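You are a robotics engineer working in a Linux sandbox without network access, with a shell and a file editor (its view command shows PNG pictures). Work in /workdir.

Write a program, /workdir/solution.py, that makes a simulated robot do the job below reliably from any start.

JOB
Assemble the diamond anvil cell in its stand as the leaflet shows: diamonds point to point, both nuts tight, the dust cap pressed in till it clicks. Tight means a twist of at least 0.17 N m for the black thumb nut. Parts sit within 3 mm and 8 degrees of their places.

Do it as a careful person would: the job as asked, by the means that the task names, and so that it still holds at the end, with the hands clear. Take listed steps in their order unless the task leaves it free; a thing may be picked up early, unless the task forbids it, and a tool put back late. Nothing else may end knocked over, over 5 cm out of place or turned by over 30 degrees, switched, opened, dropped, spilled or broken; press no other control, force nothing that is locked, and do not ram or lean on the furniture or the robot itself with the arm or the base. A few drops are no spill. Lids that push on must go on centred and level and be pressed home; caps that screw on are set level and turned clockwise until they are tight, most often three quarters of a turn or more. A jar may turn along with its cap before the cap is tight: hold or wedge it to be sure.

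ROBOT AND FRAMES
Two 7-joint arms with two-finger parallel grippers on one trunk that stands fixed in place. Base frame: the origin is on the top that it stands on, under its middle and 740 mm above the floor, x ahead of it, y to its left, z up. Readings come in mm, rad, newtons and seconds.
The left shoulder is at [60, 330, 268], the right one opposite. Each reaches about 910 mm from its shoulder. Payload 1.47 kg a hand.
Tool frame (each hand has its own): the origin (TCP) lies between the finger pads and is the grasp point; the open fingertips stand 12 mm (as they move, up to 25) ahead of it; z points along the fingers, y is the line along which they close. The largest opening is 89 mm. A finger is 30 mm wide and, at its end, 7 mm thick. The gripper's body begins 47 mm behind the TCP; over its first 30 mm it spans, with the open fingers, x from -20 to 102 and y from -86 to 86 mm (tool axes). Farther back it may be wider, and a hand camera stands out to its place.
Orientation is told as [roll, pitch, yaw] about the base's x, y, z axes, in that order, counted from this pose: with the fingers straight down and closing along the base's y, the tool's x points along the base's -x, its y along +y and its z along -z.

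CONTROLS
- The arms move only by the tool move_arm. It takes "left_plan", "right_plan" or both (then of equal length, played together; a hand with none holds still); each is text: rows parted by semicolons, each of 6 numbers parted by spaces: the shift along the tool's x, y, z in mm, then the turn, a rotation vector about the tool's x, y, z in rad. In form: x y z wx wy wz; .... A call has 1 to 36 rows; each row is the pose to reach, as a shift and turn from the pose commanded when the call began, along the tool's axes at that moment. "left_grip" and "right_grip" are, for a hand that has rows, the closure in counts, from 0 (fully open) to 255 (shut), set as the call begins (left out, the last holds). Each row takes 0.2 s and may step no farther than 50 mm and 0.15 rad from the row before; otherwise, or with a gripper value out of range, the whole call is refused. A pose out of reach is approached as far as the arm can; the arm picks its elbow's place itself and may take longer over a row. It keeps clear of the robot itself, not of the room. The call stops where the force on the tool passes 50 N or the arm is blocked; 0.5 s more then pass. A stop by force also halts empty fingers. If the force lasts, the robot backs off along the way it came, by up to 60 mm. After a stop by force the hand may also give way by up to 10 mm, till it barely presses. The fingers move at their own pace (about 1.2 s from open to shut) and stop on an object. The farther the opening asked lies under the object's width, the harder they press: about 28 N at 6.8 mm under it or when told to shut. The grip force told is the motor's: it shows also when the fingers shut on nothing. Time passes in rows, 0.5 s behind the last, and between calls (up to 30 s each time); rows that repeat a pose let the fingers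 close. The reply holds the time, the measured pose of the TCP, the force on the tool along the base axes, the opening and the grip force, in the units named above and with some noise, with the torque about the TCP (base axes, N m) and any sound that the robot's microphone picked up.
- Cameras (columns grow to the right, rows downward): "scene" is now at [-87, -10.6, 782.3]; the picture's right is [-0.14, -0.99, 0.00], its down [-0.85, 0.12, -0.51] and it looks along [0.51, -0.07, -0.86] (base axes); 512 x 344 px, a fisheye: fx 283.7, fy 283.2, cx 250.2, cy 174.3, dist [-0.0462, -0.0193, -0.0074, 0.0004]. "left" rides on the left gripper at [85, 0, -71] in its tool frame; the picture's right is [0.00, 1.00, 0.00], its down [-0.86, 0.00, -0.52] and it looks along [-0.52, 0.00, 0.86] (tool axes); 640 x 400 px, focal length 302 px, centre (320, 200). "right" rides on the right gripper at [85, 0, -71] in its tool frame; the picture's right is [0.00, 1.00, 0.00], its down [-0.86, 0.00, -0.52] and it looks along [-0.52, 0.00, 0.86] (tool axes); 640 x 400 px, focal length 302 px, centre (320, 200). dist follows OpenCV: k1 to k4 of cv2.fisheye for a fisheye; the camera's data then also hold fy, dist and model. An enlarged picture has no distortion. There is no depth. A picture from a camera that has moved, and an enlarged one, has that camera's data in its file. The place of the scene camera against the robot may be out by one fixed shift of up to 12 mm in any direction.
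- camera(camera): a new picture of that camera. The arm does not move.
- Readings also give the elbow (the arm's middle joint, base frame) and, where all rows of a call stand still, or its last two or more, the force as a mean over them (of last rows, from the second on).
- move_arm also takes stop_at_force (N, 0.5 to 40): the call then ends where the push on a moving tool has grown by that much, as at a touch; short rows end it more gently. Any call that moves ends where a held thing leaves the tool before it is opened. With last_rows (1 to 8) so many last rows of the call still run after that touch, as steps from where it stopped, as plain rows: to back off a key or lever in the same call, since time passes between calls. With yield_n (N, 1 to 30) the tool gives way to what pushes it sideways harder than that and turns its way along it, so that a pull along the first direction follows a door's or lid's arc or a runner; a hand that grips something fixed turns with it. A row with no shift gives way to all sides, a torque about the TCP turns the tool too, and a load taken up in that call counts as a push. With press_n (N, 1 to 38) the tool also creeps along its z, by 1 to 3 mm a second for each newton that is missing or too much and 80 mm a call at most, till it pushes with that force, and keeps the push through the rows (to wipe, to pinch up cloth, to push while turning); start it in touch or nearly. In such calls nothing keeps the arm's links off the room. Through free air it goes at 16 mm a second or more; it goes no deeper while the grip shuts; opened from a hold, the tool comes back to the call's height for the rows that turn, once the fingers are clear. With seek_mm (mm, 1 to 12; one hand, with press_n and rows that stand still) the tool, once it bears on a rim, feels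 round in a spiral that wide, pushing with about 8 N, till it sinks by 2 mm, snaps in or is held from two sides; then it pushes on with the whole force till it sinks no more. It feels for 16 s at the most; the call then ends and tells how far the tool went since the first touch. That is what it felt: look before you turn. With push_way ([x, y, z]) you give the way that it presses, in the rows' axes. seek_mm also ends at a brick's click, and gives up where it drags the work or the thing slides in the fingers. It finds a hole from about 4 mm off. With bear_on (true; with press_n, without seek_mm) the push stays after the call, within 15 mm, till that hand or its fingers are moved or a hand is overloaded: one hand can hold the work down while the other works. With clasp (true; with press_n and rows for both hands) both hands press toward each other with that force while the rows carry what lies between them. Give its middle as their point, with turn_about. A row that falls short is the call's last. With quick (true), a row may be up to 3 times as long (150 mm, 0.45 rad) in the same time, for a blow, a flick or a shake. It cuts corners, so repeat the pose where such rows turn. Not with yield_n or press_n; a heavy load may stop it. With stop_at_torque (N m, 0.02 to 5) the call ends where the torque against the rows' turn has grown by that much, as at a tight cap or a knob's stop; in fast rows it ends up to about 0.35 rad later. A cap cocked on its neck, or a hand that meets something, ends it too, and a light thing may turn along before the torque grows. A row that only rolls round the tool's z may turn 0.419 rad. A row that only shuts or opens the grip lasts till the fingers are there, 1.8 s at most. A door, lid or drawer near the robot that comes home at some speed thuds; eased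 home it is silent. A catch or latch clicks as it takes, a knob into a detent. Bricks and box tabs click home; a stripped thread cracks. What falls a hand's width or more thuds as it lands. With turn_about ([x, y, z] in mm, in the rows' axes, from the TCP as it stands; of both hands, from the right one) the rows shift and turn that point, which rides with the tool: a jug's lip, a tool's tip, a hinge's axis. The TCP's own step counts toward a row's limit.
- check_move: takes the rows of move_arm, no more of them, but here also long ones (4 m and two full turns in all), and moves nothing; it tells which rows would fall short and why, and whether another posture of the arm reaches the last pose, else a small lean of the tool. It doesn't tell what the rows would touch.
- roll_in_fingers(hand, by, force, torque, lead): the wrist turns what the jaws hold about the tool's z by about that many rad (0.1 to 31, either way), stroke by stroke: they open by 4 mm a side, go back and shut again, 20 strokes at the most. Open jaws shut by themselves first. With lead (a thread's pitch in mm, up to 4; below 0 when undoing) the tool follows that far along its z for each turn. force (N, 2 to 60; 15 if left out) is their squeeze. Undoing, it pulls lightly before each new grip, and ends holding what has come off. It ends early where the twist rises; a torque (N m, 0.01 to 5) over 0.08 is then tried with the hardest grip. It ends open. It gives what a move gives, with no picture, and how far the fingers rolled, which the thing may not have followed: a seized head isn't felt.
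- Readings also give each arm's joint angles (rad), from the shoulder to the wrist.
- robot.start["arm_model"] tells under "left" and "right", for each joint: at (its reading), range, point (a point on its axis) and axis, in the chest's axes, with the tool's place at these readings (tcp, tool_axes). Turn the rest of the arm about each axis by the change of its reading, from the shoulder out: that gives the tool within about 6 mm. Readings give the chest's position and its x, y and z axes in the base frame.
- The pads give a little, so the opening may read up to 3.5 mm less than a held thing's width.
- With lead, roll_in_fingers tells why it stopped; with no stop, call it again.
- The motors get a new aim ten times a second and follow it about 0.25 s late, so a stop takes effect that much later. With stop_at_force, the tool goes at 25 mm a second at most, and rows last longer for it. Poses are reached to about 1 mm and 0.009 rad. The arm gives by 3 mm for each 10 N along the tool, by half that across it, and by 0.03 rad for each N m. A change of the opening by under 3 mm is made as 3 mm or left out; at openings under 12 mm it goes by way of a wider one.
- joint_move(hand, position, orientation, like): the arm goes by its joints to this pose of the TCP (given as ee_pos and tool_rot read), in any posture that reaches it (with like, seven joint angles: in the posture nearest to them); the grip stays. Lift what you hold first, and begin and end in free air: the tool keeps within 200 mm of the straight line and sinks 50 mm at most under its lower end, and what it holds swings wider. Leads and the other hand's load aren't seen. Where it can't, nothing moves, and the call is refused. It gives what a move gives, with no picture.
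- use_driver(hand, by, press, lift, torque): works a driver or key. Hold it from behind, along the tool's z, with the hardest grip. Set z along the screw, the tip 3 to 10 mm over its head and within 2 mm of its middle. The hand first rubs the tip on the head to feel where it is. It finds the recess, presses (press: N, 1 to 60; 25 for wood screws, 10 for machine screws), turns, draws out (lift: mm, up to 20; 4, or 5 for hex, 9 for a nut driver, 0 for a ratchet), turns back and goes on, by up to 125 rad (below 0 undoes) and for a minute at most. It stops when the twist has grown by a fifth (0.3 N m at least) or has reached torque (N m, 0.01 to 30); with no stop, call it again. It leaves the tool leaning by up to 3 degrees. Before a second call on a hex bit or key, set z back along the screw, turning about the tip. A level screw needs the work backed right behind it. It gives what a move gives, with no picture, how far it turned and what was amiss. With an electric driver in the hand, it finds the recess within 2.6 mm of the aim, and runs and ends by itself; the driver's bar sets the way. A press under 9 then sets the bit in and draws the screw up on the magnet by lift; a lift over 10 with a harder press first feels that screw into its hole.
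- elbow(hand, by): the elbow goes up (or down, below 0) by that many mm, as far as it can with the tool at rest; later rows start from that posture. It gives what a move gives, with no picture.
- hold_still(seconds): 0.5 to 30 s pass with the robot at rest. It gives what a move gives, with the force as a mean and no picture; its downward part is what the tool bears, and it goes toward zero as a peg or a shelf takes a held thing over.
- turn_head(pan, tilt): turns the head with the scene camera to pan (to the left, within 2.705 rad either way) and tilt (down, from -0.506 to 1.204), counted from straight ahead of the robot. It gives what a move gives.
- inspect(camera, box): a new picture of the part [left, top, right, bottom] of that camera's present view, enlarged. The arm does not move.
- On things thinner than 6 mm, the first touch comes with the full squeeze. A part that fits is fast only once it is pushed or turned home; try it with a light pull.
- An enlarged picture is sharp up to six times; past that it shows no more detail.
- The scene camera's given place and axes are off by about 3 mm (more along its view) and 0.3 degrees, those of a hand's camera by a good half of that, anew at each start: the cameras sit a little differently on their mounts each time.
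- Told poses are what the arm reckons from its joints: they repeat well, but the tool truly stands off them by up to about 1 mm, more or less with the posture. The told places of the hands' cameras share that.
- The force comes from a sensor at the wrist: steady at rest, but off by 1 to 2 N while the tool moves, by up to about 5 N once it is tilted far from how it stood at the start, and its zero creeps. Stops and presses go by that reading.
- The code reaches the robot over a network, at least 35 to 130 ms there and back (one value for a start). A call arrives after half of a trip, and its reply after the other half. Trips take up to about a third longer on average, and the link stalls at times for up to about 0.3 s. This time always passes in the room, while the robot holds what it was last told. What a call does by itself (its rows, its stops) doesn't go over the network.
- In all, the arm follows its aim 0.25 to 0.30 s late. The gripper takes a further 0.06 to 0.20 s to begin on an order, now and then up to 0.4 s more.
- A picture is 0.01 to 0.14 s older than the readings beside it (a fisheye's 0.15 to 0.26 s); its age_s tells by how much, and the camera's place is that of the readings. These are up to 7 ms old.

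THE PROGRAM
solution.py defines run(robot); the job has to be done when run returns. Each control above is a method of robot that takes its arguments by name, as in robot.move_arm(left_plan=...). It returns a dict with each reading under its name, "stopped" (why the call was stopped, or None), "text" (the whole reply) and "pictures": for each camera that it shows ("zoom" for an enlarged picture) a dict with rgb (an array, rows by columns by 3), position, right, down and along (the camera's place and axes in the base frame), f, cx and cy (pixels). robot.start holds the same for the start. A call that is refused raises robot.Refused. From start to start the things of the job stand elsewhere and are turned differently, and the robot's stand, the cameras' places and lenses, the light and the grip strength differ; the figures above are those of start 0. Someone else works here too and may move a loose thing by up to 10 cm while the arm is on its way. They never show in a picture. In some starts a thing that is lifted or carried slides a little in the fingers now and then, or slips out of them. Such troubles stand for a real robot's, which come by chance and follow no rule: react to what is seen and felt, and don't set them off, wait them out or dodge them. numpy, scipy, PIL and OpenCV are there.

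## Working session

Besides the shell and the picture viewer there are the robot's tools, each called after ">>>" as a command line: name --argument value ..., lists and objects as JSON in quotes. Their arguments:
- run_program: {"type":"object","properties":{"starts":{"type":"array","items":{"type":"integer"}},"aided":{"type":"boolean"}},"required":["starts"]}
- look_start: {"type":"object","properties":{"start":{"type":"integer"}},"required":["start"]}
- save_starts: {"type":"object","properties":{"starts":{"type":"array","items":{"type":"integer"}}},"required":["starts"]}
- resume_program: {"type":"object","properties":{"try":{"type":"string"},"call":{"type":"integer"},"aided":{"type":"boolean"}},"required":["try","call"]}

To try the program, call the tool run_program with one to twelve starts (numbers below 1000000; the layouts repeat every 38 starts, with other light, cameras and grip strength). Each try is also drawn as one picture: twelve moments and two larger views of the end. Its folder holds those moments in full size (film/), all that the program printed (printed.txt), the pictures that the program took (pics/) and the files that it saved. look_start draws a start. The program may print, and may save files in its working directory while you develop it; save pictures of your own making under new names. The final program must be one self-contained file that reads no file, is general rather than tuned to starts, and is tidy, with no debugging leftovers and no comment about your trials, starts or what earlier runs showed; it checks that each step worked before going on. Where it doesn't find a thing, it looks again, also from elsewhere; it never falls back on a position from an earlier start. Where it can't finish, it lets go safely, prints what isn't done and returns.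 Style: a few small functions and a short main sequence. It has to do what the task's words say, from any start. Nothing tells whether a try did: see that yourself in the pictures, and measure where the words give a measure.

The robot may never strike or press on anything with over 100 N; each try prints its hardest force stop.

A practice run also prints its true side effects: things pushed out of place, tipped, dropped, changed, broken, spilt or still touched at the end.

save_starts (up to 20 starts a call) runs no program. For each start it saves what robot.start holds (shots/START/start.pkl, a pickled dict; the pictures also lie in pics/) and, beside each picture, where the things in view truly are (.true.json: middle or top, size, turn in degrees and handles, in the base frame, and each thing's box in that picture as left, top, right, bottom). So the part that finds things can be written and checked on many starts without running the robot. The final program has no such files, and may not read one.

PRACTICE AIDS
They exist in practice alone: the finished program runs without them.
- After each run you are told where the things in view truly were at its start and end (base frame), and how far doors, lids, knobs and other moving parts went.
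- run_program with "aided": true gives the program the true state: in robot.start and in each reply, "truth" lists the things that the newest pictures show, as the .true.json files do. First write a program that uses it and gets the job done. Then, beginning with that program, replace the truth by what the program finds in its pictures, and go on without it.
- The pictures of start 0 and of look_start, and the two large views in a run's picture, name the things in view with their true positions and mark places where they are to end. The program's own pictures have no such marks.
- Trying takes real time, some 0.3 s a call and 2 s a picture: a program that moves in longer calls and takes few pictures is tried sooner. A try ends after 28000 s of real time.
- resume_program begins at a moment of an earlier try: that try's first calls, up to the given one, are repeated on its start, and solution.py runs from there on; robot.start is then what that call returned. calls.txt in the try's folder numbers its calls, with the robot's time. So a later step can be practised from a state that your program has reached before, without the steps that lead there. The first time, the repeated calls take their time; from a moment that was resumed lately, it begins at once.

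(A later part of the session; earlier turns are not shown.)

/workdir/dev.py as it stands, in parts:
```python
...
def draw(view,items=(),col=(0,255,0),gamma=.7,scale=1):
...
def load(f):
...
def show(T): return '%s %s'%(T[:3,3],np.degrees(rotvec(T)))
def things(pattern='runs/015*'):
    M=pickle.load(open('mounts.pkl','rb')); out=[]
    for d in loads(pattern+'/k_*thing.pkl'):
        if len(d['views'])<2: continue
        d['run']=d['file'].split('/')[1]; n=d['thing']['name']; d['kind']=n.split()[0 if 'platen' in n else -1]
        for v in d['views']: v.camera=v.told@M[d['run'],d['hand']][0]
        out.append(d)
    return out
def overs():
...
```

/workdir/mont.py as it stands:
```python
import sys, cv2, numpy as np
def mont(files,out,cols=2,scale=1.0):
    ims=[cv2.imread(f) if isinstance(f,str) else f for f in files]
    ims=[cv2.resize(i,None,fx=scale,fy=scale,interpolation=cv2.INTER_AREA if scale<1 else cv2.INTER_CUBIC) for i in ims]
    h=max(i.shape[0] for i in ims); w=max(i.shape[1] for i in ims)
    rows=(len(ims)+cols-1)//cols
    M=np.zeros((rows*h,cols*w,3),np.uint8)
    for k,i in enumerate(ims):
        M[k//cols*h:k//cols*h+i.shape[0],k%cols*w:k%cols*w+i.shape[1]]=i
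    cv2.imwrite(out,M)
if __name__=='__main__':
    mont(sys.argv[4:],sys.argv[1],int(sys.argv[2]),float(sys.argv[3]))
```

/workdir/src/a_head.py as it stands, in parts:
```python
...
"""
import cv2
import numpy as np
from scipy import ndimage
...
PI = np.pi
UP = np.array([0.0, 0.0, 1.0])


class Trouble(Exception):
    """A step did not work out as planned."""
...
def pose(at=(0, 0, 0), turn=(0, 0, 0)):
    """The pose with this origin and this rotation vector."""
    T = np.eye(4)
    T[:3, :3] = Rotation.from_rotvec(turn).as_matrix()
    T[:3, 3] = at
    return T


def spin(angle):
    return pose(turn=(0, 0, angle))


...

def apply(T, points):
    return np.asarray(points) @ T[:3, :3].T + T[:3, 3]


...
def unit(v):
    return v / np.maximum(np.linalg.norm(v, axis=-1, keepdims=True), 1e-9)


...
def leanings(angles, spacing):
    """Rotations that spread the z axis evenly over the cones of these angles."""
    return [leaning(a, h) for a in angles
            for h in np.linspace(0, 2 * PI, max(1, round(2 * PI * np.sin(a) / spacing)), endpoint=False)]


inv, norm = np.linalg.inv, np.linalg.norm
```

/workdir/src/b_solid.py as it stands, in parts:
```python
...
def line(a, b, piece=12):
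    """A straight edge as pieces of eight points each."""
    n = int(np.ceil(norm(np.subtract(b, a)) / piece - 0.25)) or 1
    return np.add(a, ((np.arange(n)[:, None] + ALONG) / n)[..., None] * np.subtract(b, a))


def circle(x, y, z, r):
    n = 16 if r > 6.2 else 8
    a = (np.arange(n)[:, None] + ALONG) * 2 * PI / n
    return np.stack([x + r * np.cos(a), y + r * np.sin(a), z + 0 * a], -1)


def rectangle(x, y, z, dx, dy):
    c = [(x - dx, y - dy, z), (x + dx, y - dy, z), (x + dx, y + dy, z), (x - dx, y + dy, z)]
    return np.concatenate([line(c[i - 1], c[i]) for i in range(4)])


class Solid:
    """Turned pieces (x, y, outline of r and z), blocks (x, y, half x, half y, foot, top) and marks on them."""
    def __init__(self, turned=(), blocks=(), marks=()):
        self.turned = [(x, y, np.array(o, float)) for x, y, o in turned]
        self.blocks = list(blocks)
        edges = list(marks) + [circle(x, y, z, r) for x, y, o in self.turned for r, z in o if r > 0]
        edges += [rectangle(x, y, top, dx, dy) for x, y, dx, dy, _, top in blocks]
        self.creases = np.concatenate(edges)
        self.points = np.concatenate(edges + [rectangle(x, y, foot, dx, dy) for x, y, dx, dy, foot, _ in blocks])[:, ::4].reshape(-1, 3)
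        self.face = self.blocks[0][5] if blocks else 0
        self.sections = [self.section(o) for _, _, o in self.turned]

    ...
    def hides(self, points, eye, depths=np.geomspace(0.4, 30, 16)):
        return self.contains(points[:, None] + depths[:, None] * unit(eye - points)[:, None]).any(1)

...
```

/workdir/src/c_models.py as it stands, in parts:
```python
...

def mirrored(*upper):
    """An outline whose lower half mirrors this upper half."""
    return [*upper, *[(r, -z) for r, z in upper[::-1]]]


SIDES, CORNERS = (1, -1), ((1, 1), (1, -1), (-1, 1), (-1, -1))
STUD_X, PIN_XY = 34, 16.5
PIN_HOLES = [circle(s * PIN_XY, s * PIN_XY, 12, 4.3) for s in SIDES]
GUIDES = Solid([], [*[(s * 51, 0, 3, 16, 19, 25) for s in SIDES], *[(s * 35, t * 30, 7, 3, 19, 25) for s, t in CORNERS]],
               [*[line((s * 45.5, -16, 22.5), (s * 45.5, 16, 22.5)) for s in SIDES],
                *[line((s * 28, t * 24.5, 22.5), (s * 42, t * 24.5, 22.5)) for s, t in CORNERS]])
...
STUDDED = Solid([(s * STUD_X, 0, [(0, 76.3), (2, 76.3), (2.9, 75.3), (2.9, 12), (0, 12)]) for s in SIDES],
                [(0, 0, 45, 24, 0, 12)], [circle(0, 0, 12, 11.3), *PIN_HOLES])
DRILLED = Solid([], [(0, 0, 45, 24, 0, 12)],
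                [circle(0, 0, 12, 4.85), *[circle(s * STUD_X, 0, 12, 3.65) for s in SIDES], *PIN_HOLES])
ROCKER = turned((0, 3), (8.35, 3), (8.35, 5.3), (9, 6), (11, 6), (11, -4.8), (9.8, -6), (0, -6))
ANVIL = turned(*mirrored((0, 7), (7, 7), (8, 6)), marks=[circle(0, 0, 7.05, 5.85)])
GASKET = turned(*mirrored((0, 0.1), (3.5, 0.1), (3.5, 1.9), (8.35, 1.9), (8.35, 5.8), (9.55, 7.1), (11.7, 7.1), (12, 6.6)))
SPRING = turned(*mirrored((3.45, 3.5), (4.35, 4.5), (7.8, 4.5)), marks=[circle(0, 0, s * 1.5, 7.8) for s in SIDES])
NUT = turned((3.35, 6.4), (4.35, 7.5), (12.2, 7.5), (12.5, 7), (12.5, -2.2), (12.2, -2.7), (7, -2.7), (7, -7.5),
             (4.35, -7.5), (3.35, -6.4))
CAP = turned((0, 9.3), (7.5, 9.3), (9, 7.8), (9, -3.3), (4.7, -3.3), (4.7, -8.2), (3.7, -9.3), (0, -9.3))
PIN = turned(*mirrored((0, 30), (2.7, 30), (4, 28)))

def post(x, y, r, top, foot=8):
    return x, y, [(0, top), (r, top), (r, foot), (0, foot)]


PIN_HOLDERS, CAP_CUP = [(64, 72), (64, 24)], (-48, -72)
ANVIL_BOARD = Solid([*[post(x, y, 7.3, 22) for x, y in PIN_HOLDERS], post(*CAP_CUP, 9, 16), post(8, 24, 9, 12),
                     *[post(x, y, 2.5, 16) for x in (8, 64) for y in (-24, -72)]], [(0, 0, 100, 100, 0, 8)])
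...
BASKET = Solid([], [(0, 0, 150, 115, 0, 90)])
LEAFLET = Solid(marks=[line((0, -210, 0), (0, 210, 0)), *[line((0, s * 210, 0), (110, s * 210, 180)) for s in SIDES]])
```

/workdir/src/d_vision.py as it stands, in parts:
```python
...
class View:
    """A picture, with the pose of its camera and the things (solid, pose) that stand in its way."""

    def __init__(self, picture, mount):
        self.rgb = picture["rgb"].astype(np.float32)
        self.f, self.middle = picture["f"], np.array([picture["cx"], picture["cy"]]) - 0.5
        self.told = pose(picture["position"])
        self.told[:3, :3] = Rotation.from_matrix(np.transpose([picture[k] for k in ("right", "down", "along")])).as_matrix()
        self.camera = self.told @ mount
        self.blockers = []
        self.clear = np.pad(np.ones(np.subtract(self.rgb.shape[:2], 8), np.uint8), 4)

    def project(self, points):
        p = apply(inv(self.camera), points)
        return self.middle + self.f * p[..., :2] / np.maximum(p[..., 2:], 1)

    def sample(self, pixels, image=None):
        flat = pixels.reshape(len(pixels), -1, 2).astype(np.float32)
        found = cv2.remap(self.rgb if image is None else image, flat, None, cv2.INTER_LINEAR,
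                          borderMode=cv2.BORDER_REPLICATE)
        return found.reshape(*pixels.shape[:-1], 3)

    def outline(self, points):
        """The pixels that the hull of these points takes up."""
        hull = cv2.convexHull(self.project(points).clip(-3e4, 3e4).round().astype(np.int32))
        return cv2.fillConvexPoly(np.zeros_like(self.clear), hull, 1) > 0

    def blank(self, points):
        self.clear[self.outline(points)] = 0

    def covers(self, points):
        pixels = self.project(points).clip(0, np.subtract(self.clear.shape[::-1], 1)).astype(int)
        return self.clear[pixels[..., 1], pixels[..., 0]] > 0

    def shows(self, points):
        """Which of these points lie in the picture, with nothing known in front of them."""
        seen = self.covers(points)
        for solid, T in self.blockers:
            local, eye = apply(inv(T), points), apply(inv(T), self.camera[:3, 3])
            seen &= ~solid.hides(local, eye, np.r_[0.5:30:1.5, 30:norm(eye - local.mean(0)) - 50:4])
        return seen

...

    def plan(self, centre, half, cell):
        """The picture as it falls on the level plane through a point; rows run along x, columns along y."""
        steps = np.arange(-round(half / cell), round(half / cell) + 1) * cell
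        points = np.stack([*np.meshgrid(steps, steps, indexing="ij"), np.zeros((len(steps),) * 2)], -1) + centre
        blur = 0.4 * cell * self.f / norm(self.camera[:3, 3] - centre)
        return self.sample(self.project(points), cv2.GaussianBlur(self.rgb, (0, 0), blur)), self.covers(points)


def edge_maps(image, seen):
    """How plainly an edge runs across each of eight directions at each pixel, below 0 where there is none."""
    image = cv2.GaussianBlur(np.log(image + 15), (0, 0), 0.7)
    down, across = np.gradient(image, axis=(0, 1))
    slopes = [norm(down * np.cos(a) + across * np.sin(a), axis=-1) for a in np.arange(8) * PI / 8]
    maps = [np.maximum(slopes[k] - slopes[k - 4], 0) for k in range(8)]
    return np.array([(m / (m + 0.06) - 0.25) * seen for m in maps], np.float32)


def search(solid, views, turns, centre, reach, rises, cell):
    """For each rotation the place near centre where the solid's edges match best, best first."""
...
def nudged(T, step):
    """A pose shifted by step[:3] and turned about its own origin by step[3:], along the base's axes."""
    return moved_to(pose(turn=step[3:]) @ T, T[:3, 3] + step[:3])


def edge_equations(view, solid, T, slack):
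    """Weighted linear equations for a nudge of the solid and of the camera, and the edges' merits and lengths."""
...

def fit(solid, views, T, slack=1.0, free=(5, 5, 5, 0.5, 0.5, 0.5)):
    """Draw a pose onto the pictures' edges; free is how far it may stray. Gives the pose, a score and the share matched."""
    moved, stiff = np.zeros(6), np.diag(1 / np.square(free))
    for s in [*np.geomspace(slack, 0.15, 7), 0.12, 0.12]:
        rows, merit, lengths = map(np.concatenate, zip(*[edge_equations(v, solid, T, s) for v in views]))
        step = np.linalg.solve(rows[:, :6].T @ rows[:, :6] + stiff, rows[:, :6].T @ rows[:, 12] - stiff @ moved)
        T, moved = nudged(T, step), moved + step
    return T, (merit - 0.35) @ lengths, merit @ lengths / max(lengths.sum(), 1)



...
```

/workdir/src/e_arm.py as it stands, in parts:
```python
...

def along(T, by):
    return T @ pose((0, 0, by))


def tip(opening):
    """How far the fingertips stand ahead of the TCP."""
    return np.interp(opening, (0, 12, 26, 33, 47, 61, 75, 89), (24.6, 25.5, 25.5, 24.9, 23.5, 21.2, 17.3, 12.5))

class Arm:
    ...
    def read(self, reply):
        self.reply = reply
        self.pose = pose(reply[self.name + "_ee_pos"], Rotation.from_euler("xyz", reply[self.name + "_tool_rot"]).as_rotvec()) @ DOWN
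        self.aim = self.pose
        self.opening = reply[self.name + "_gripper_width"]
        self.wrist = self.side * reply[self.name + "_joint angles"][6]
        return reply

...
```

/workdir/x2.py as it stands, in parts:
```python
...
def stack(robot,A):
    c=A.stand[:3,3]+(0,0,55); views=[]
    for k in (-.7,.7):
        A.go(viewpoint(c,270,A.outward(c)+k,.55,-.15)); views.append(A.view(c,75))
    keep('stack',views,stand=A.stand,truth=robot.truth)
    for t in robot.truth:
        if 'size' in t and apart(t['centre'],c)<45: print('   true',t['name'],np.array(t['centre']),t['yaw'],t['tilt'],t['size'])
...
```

View /workdir/v/a.png

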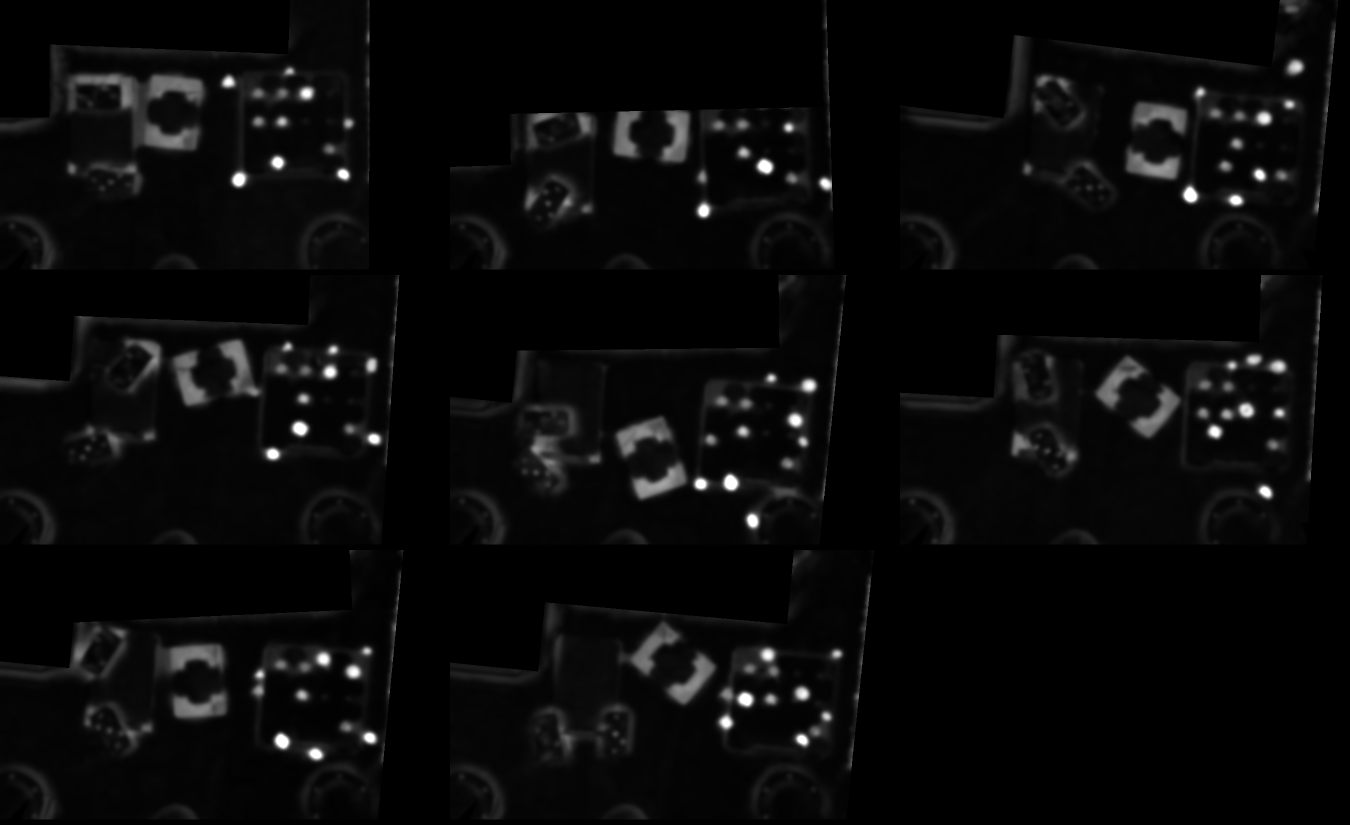

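```bash
cd /workdir && python3 - <<'EOF'
s=open('src/a_head.py').read()
s=s.replace("import cv2\n","import copy\nfrom collections import Counter, namedtuple\nfrom itertools import product\n\nimport cv2\n")
s=s.replace("\n\ninv, norm = np.linalg.inv, np.linalg.norm\n","""

def grid(centre, half, cell):
    \"\"\"Points on the level plane through centre; rows run along x, columns along y.\"\"\"
    n = round(half / cell)
    return np.moveaxis(np.mgrid[-n:n + 1, -n:n + 1, :1][..., 0], 0, -1) * cell + centre


def disc(radius):
    return (np.hypot(*np.mgrid[-radius:radius + 1, -radius:radius + 1]) < radius + 0.5).astype(np.uint8)


FLIP = pose(turn=(0, PI, 0))
""")
s=s.replace("UP = np.array([0.0, 0.0, 1.0])\n","UP = np.array([0.0, 0.0, 1.0])\nSIDES, CORNERS = (1, -1), ((1, 1), (1, -1), (-1, 1), (-1, -1))\ninv, norm = np.linalg.inv, np.linalg.norm\n")
s=s.replace("def apply(T, points):\n    return np.asarray(points) @ T[:3, :3].T + T[:3, 3]\n","def along(T, by):\n    return T @ pose((0, 0, by))\n\n\ndef apply(T, points):\n    return np.asarray(points) @ T[:3, :3].T + T[:3, 3]\n")
open('src/a_head.py','w').write(s)

s=open('src/b_solid.py').read()
s=s.replace("""        self.points = np.concatenate(edges + [rectangle(x, y, foot, dx, dy) for x, y, dx, dy, foot, _ in blocks])[:, ::4].reshape(-1, 3)
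""","""        self.pieces = [np.concatenate([circle(x, y, z, r)[:, 0] for r, z in o]) for x, y, o in self.turned]
        self.pieces += [np.array([(x + s * dx, y + t * dy, z) for s, t in CORNERS for z in ends])
                        for x, y, dx, dy, *ends in blocks]
""")
s+='''

class Thing:
    """A solid at a pose."""

    def __init__(self, solid, T):
        self.solid, self.pose = solid, T

    @property
    def at(self):
        return self.pose[:3, 3]

    def pieces(self, grown=0):
        return [apply(self.pose, p + grown * unit(p - p.mean(0))) for p in self.solid.pieces]

    def points(self, grown=0):
        return np.concatenate(self.pieces(grown))
'''
open('src/b_solid.py','w').write(s)

s=open('src/c_models.py').read()
s=s.replace("SIDES, CORNERS = (1, -1), ((1, 1), (1, -1), (-1, 1), (-1, -1))\n","")
s=s.replace('''

def post(x, y, r, top, foot=8):
    return x, y, [(0, top), (r, top), (r, foot), (0, foot)]

''','')
s=s.replace('''def mirrored''','''def post(x, y, r, top, foot=8):
    return x, y, [(0, top), (r, top), (r, foot), (0, foot)]


def mirrored''')
s=s[:s.index("LEAFLET =")]+'''LEAFLET_RIM = Solid(marks=[line((0, -210, 0), (0, 210, 0)), *[line((0, s * 210, 0), (110, s * 210, 180)) for s in SIDES]])
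LEAFLET = Solid([], [(x, 0, 10, 220, 0, 1.6 * x + 25) for x in range(0, 200, 20)])
CART = Solid([], [(0, -330, 450, 150, 0, 115), (0, -165, 450, 17, 0, 1)])
ROBOT = Solid([*[post(60, s * 330, r, top, 0) for s in SIDES for r, top in ((64, 12), (46, 330))], post(0, 0, 55, 700, 0)])

# width: between the fingers; band: the stretch of its axis that they can grip; bite: how much of that is free at its seat;
# run: how far it slides to its seat; steady: the tilt from which it drops back upright; colours: see tints().
Kind = namedtuple("Kind", "name width band bite run steady colours")
GOLD, STEEL = (0.17, -0.45, 0.3), (0.02, 0.06, -0.7)
KINDS = {
    STUDDED: Kind("studded platen", 48, (0, 12), 7, 6, 0, []),
    DRILLED: Kind("drilled platen", 48, (0, 12), 9, 31, 0, []),
    ROCKER: Kind("brass rocker", 22, (-4.8, 6), 6, 4, 0.6, [(0.27, -0.74, -0.2)]),
    ANVIL: Kind("diamond anvil", 16, (-6, 6), 6, 5, 0.5, [STEEL, GOLD]),
    GASKET: Kind("copper gasket", 24, (-6.6, 6.6), 9, 7, 0.6, [(0.65, -0.57, -0.45)]),
    PIN: Kind("guide pin", 8, (-28, 28), 10, 9, 0, []),
    SPRING: Kind("spring stack", 15.6, (-4.5, 4.5), 6.5, 19, 0.6, [(-0.17, 0.36, -0.9)]),
    NUT: Kind("thumb nut", 25, (-2.2, 7), 8, 2, 0.4, [(0.04, 0.06, -1.15)]),
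    CAP: Kind("dust cap", 18, (-3.3, 7.8), 7, 6, 0.18, [(1.0, -0.08, -0.2)]),
}
PLATENS, EITHER_WAY_UP = (STUDDED, DRILLED), (GASKET, SPRING, PIN)

# The leaflet's steps: each part and its seat in the stand's frame.
STEPS = [
    Thing(STUDDED, pose((0, 0, 19))),
    Thing(ROCKER, pose((0, 0, 33))),
    Thing(ANVIL, pose((0, 0, 43))),
    Thing(GASKET, pose((0, 0, 52))),
    Thing(ANVIL, pose((0, 0, 61)) @ FLIP),
    *[Thing(PIN, pose((s * PIN_XY, s * PIN_XY, 52))) for s in SIDES],
    Thing(DRILLED, pose((0, 0, 65))),
    *[Thing(SPRING, pose((s * STUD_X, 0, 81.5))) for s in SIDES],
    *[Thing(NUT, pose((s * STUD_X, 0, 93.5))) for s in SIDES],
    Thing(CAP, pose((0, 0, 80.3))),
]
'''
open('src/c_models.py','w').write(s)

s=open('src/d_vision.py').read()
s=s.replace("and the things (solid, pose) that stand in its way","and the things that stand in its way")
s=s.replace("def __init__(self, picture, mount):","def __init__(self, picture, mount, white):")
s=s.replace('self.rgb = picture["rgb"].astype(np.float32)','self.rgb, self.white = picture["rgb"].astype(np.float32), white')
s=s.replace('''        return found.reshape(*pixels.shape[:-1], 3)''','''        return found.reshape(*pixels.shape[:-1], *found.shape[2:])''')
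s=s.replace('''    def blank(self, points):
        self.clear[self.outline(points)] = 0
''','''    def without(self, things, grown=3):
        """The same view with these things masked out."""
        view = copy.copy(self)
        for piece in [p for thing in things for p in thing.pieces(grown)]:
            view.clear = view.clear * ~self.outline(piece)
        return view
''')
s=s.replace('''        for solid, T in self.blockers:
            local, eye = apply(inv(T), points), apply(inv(T), self.camera[:3, 3])
            seen &= ~solid.hides(local, eye, np.r_[0.5:30:1.5, 30:norm(eye - local.mean(0)) - 50:4])
''','''        for thing in self.blockers:
            back = inv(thing.pose)
            seen &= ~thing.solid.hides(apply(back, points), apply(back, self.camera[:3, 3]), np.r_[1:20:2, 20:100:5])
''')
a=s.index("    def plan("); b=s.index("def edge_maps")
s=s[:a]+'''    def plan(self, centre, half, cell):
        """The picture as it falls on a level grid, and which of the grid's points it covers."""
        points, blur = grid(centre, half, cell), 0.4 * cell * self.f / norm(self.camera[:3, 3] - centre)
        return self.sample(self.project(points), cv2.GaussianBlur(self.rgb, (0, 0), blur)), self.covers(points)

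    def tints(self):
        """Redness, blueness and lightness of each pixel, against the table's colour."""
        r, g, b = np.moveaxis(np.log(cv2.GaussianBlur(self.rgb, (0, 0), 0.8) / self.white + 0.08), -1, 0)
        return np.stack([r - g, b - g, (r + g + b) / 3], -1)


'''+s[b:]
s=s[:s.index("def fit(")]+'''Match = namedtuple("Match", "solid pose score share")
LOOSE, LEVEL = (5, 5, 5, 0.5, 0.5, 0.5), (20, 20, 0.005, 1e-5, 1e-5, 0.2)


def fit(solid, views, T, slack=0.8, free=LOOSE):
    """Draw a pose onto the pictures' edges, from about slack away; free is how far it may shift and turn."""
    moved, stiff = np.zeros(6), np.diag(1 / np.square(free))
    for s in [*np.geomspace(slack, 0.15, 7), 0.12, 0.12]:
        rows, merit, lengths = map(np.concatenate, zip(*[edge_equations(v, solid, T, s) for v in views]))
        step = np.linalg.solve(rows[:, :6].T @ rows[:, :6] + stiff, rows[:, :6].T @ rows[:, 12] - stiff @ moved)
        T, moved = nudged(T, step), moved + step
    return Match(solid, T, (merit - 0.35) @ lengths, merit @ lengths / max(lengths.sum(), 1))


def best(matches):
    return max(matches, key=lambda match: match.score, default=None)


def fit_mount(views, T):
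    """Where a camera truly sits on its hand, from views of the stand from all round."""
    moved, stiff = np.zeros(12), np.diag(1 / np.square([*LEVEL, 3, 3, 3, 0.005, 0.005, 0.005]))
    for slack in [*np.geomspace(3, 0.15, 14), 0.12, 0.12]:
        rows, merit, lengths = map(np.concatenate, zip(*[edge_equations(v, GUIDES, T, slack) for v in views]))
        step = np.linalg.solve(rows[:, :12].T @ rows[:, :12] + stiff, rows[:, :12].T @ rows[:, 12] - stiff @ moved)
        T, moved = nudged(T, step[:6]), moved + step
        for view in views:
            view.camera = view.told @ pose(moved[6:9], moved[9:])
    if merit @ lengths < 0.6 * lengths.sum():
        raise Trouble("the pictures of the stand do not agree")
    return pose(moved[6:9], moved[9:])


def find_level(solid, views, centre, reach, swing):
    """A large thing that stands on the table within reach of centre, turned by up to swing either way."""
    coarse = search(solid, views, map(spin, np.arange(-swing, swing, 0.03)), np.array([*centre, 0.0]), reach, [0], 4)
    finer = [search(solid, views, [T @ spin(a) for a in (-0.02, 0, 0.02)], T[:3, 3], 40, [0], 2.5)[0] for T in coarse[:3]]
    return best(fit(solid, views, T, 2.5, LEVEL) for T in finer)


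def unlike(tints, colours):
    """Squared distance of tints from the nearest of some colours, in units of their usual spread."""
    return np.min([(((tints - colour) / (0.1, 0.1, 0.3)) ** 2).sum(-1) for colour in colours], 0)


def blots(view, things, colours):
    """For each pixel, how surely it has one of these colours instead of that of the known thing or table there."""
    tints = view.tints()
    expected = np.zeros_like(tints)
    for piece in sorted([p for thing in things for p in thing.pieces()], key=lambda p: p[:, 2].max()):
        inside = view.outline(piece) & (view.clear > 0)
        if inside.any():
            expected[inside] = np.median(tints[inside], 0)
    return np.clip(np.sqrt(unlike(tints, [expected])) - np.sqrt(unlike(tints, colours)), 0, 2).astype(np.float32) / 2


def convincing(match, views):
    """Whether most of a part's edges were found, with its own colour between them."""
    colours, core = KINDS[match.solid].colours, Thing(match.solid, match.pose).points(-1.5)
    if match.share < 0.5 or not colours:
        return match.share >= 0.5
    return np.mean(np.concatenate([unlike(v.tints()[v.outline(core)], colours) for v in views]) < 8) > 0.5


def attitudes(solid):
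    """The rotations in which a loose part may be found."""
    if solid in PLATENS:
        return [spin(a) for a in np.arange(0, PI, 0.06)]
    return leanings(np.linspace(0, PI / 2, 7) if solid in EITHER_WAY_UP else np.linspace(0, PI, 13), 0.26)


def find_part(solid, views, centre, reach):
    """The likeliest pose of a part within reach of a point."""
    large = solid in (*PLATENS, PIN)
    found = search(solid, views, attitudes(solid), centre, reach, np.arange(-9, 10, 1 + large), 1.5 if large else 0.5)
    if large:
        leans = leanings(np.arange(0, 0.4, 0.06), 0.07)
        found = search(solid, views, [lean @ found[0] for lean in leans], found[0][:3, 3], 6, np.arange(-7, 8), 0.8)
    return best(fit(solid, views, T, 1.2 if large else 0.6) for T in found[:6])
'''
open('src/d_vision.py','w').write(s)
EOF
cat > t12.py <<'EOF'
from dev import *
O,W=overs(); P=pickle.load(open('poses.pkl','rb'))
S={'rocker':ROCKER,'anvil':ANVIL,'ring':GASKET,'stack':SPRING,'nut':NUT,'cap':CAP,'studded':STUDDED,'drilled':DRILLED}; rng=np.random.default_rng(0); t0=time.time(); n=0
for d in things()[int(sys.argv[1])::2]:
    if d['kind'] not in S: continue
    s=S[d['kind']]; V=d['views']; T=P[d['file']]; n+=1
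    for v in V: v.white=W[d['run'],d['hand']]
    c=T[:3,3]+rng.uniform(-5,5,3); m=find_part(s,V,c,9); dot=m.pose[:3,2]@T[:3,2]; ang=np.degrees(np.arccos(min(1,abs(dot) if s in EITHER_WAY_UP else dot)))
    others=[find_part(o,V,c,9) for g in ((ANVIL,SPRING,NUT),PLATENS) if s in g for o in g if o is not s]
    msg=' '.join('%s %.0f/%.2f'%(KINDS[o.solid].name,o.score,o.share) for o in others if convincing(o,V))
    if s in (ROCKER,ANVIL,NUT,CAP):
        f=best(fit(s,V,along(T,z)@FLIP,.6) for z in (0,2.5,4.5))
        if f.score>m.score-12: msg+=' FLIP %.0f'%f.score
    if ang>3 or norm(m.pose[:3,3]-T[:3,3])>.7 or not convincing(m,V) or msg or m.share<.6: print(d['run'][9:],d['kind'],d['thing']['tilt'],'ang %.0f'%ang,m.pose[:3,3]-T[:3,3],'%.0f/%.2f'%m[2:],convincing(m,V),msg)
print(n,time.time()-t0)
EOF
export OMP_NUM_THREADS=1 OPENBLAS_NUM_THREADS=1; python3 t12.py 0 > v/o0 2>&1 & python3 t12.py 1 > v/o1 2>&1; wait; cat v/o0 v/o1
```

```text
1 ring 0 ang 3 [0.02 0.01 0.13] 113/0.52 True 
1 studded 0 ang 0 [0.   0.01 0.03] 494/0.86 True drilled platen 286/0.77
14 rocker 36 ang 1 [-0.28 -0.01 -0.18] 29/0.43 False 
17 nut 53 ang 6 [-0.4   0.45 -0.73] 71/0.53 True  FLIP 87
17 studded 0 ang 0 [ 0.01 -0.01  0.04] 484/0.85 True drilled platen 300/0.79
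2 studded 0 ang 0 [ 0.   -0.01  0.04] 525/0.89 True drilled platen 297/0.79
5 nut 90 ang 2 [-0.05 -0.06 -0.4 ] 70/0.55 True 
5 studded 0 ang 0 [0.01 0.   0.04] 506/0.87 True drilled platen 320/0.82
8 anvil 90 ang 3 [-0.16 -0.24 -0.47] 25/0.47 False  FLIP 80
8 studded 0 ang 0 [0.01 0.01 0.04] 425/0.79 True drilled platen 269/0.75
38 37.570236682891846
11 nut 62 ang 1 [ 0.01 -0.06 -0.17] 104/0.59 True 
11 studded 0 ang 0 [ 0.   -0.01  0.04] 505/0.87 True drilled platen 295/0.78
14 cap 0 ang 0 [ 0.01  0.03 -0.11] 42/0.53 True 
14 studded 0 ang 0 [-0.   -0.01  0.06] 421/0.78 True drilled platen 260/0.73
17 drilled 8 ang 0 [-0.02 -0.01  0.02] 393/0.95 True studded platen 150/0.51
5 cap 0 ang 0 [ 0.05 -0.01 -0.07] 31/0.48 False 
9 anvil 180 ang 0 [-0.    0.01 -0.01] 52/0.59 True 
9 studded 0 ang 0 [0.01 0.   0.01] 424/0.79 True drilled platen 249/0.72
38 34.89215707778931
```

```bash
cd /workdir && cat > t13.py <<'EOF'
from dev import *
O,W=overs(); P=pickle.load(open('poses.pkl','rb')); ims=[]
S={'rocker':ROCKER,'anvil':ANVIL,'ring':GASKET,'stack':SPRING,'nut':NUT,'cap':CAP}
for d in things():
    if (d['run'][9:],d['kind'],d['thing']['tilt']) not in (('17','nut',53),('8','anvil',90),('14','rocker',36)): continue
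    s=S[d['kind']]; V=d['views']; T=P[d['file']]; f=best(fit(s,V,along(T,z)@FLIP,.6) for z in (0,2.5,4.5)); print(d['kind'],show(T),fit(s,V,T,.3)[2:],show(f.pose),f[2:],d['thing']['centre'])
    ims+=[draw(v,it,gamma=.5)[60:340,180:460] for it in ([],[(s,T)]) for v in V]+[draw(V[0],[(s,f.pose)],gamma=.5)[60:340,180:460]]
mont(ims,'v/a.png',5)
EOF
python3 t13.py
```

```text
rocker [ 166.5  -323.47   11.53] [ -2.84 -35.45   0.66] (np.float64(48.503045279038204), np.float64(0.4806306092085529)) [ 165.56 -323.63   12.21] [ -0.55 143.73  -5.16] (np.float64(12.850061278089463), np.float64(0.40700503217767703)) [166.0, -323.0, 10.0]
nut [ 389.19 -393.21   11.16] [52.94 -4.05  0.09] (np.float64(161.40202435388582), np.float64(0.767186012216647)) [ 388.89 -397.02   14.18] [ -0.01 157.85  77.98] (np.float64(86.71877464548375), np.float64(0.537552948656554)) [389.0, -393.0, 11.0]
anvil [ 286.53 -167.51    8.46] [-89.38   9.06  -1.76] (np.float64(92.22472405170258), np.float64(0.773572827024692)) [ 286.54 -167.52    8.4 ] [  -0.86 -121.18  120.57] (np.float64(80.44878303138958), np.float64(0.7451570754524929)) [287.0, -167.0, 8.0]
```

View /workdir/v/a.png

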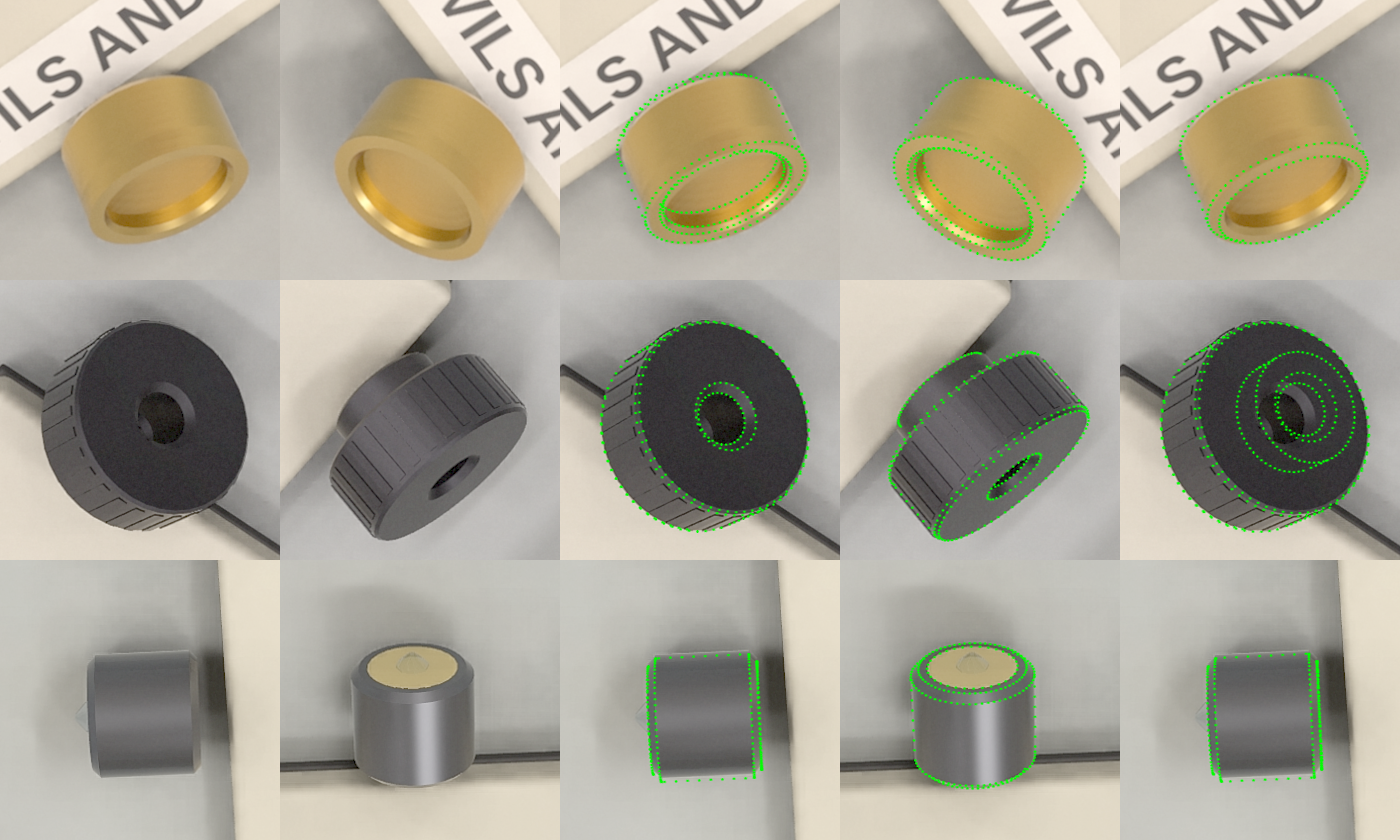

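```bash
cd /workdir && python3 - <<'EOF'
s=open('src/d_vision.py').read()
s=s[:s.index("def find_part(")]+'''def sharpen(solid, views, T, lean, reach):
    """The best match close to a pose, leaning from it by up to so much."""
    turns = [turn @ T for turn in leanings(np.linspace(0, lean, 5), lean / 4)]
    found = search(solid, views, turns, T[:3, 3], reach, np.linspace(-reach, reach, 11), reach / 8)
    return best(fit(solid, views, T, reach / 6) for T in found[:4])


def find_part(solid, views, centre, reach):
    """The likeliest pose of a part within reach of a point."""
    if solid in (*PLATENS, PIN):
        return sharpen(solid, views, search(solid, views, attitudes(solid), centre, reach, range(-9, 10, 2), 1.5)[0], 0.32, 7)
    found = search(solid, views, attitudes(solid), centre, reach, range(-9, 10), 0.5)
    rough = best(fit(solid, views, T, 0.6) for T in found[:6])
    end_for_end = along(rough.pose, sum(KINDS[solid].band)) @ FLIP
    return best([rough, *[sharpen(solid, views, T, 0.16, 2) for T in (rough.pose, end_for_end)]])
'''
s=s.replace('''    if match.share < 0.5 or not colours:
        return match.share >= 0.5
    return np.mean(np.concatenate([unlike(v.tints()[v.outline(core)], colours) for v in views]) < 8) > 0.5''','''    if not colours:
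        return match.share > 0.55
    return match.share > 0.4 and np.mean(np.concatenate([unlike(v.tints()[v.outline(core)], colours) for v in views]) < 8) > 0.5''')
open('src/d_vision.py','w').write(s)
s=open('t12.py').read()
s=s.replace("    if ang>3 or","    ref=fit(s,V,T,.3).score\n    if ref>m.score+15: msg+=' REF %.0f'%ref\n    if ang>3 or").replace("if convincing(o,V))","if convincing(o,V) and o.solid not in PLATENS)").replace("m.share<.6","m.share<.55")
open('t12.py','w').write(s)
EOF
export OMP_NUM_THREADS=1 OPENBLAS_NUM_THREADS=1; python3 t12.py 0 > v/o0 2>&1 & python3 t12.py 1 > v/o1 2>&1; wait; cat v/o0 v/o1
```

```text
1 ring 0 ang 4 [0.1  0.14 0.14] 133/0.55 True 
14 rocker 36 ang 0 [-0.04 -0.    0.07] 46/0.47 True 
8 nut 0 ang 0 [-0.    0.    0.01] 227/0.85 True diamond anvil 16/0.43
8 anvil 90 ang 0 [ 0.   -0.01 -0.07] 92/0.77 True  FLIP 80
38 52.957587480545044
1 nut 0 ang 0 [ 0.   -0.    0.01] 195/0.78 True diamond anvil 20/0.44
14 cap 0 ang 0 [-0.    0.03 -0.11] 43/0.53 True 
2 nut 0 ang 0 [-0.01  0.    0.01] 231/0.85 True diamond anvil 12/0.41
5 cap 0 ang 0 [-0.14 -0.01 -0.22] 46/0.54 True 
38 50.16302156448364
```

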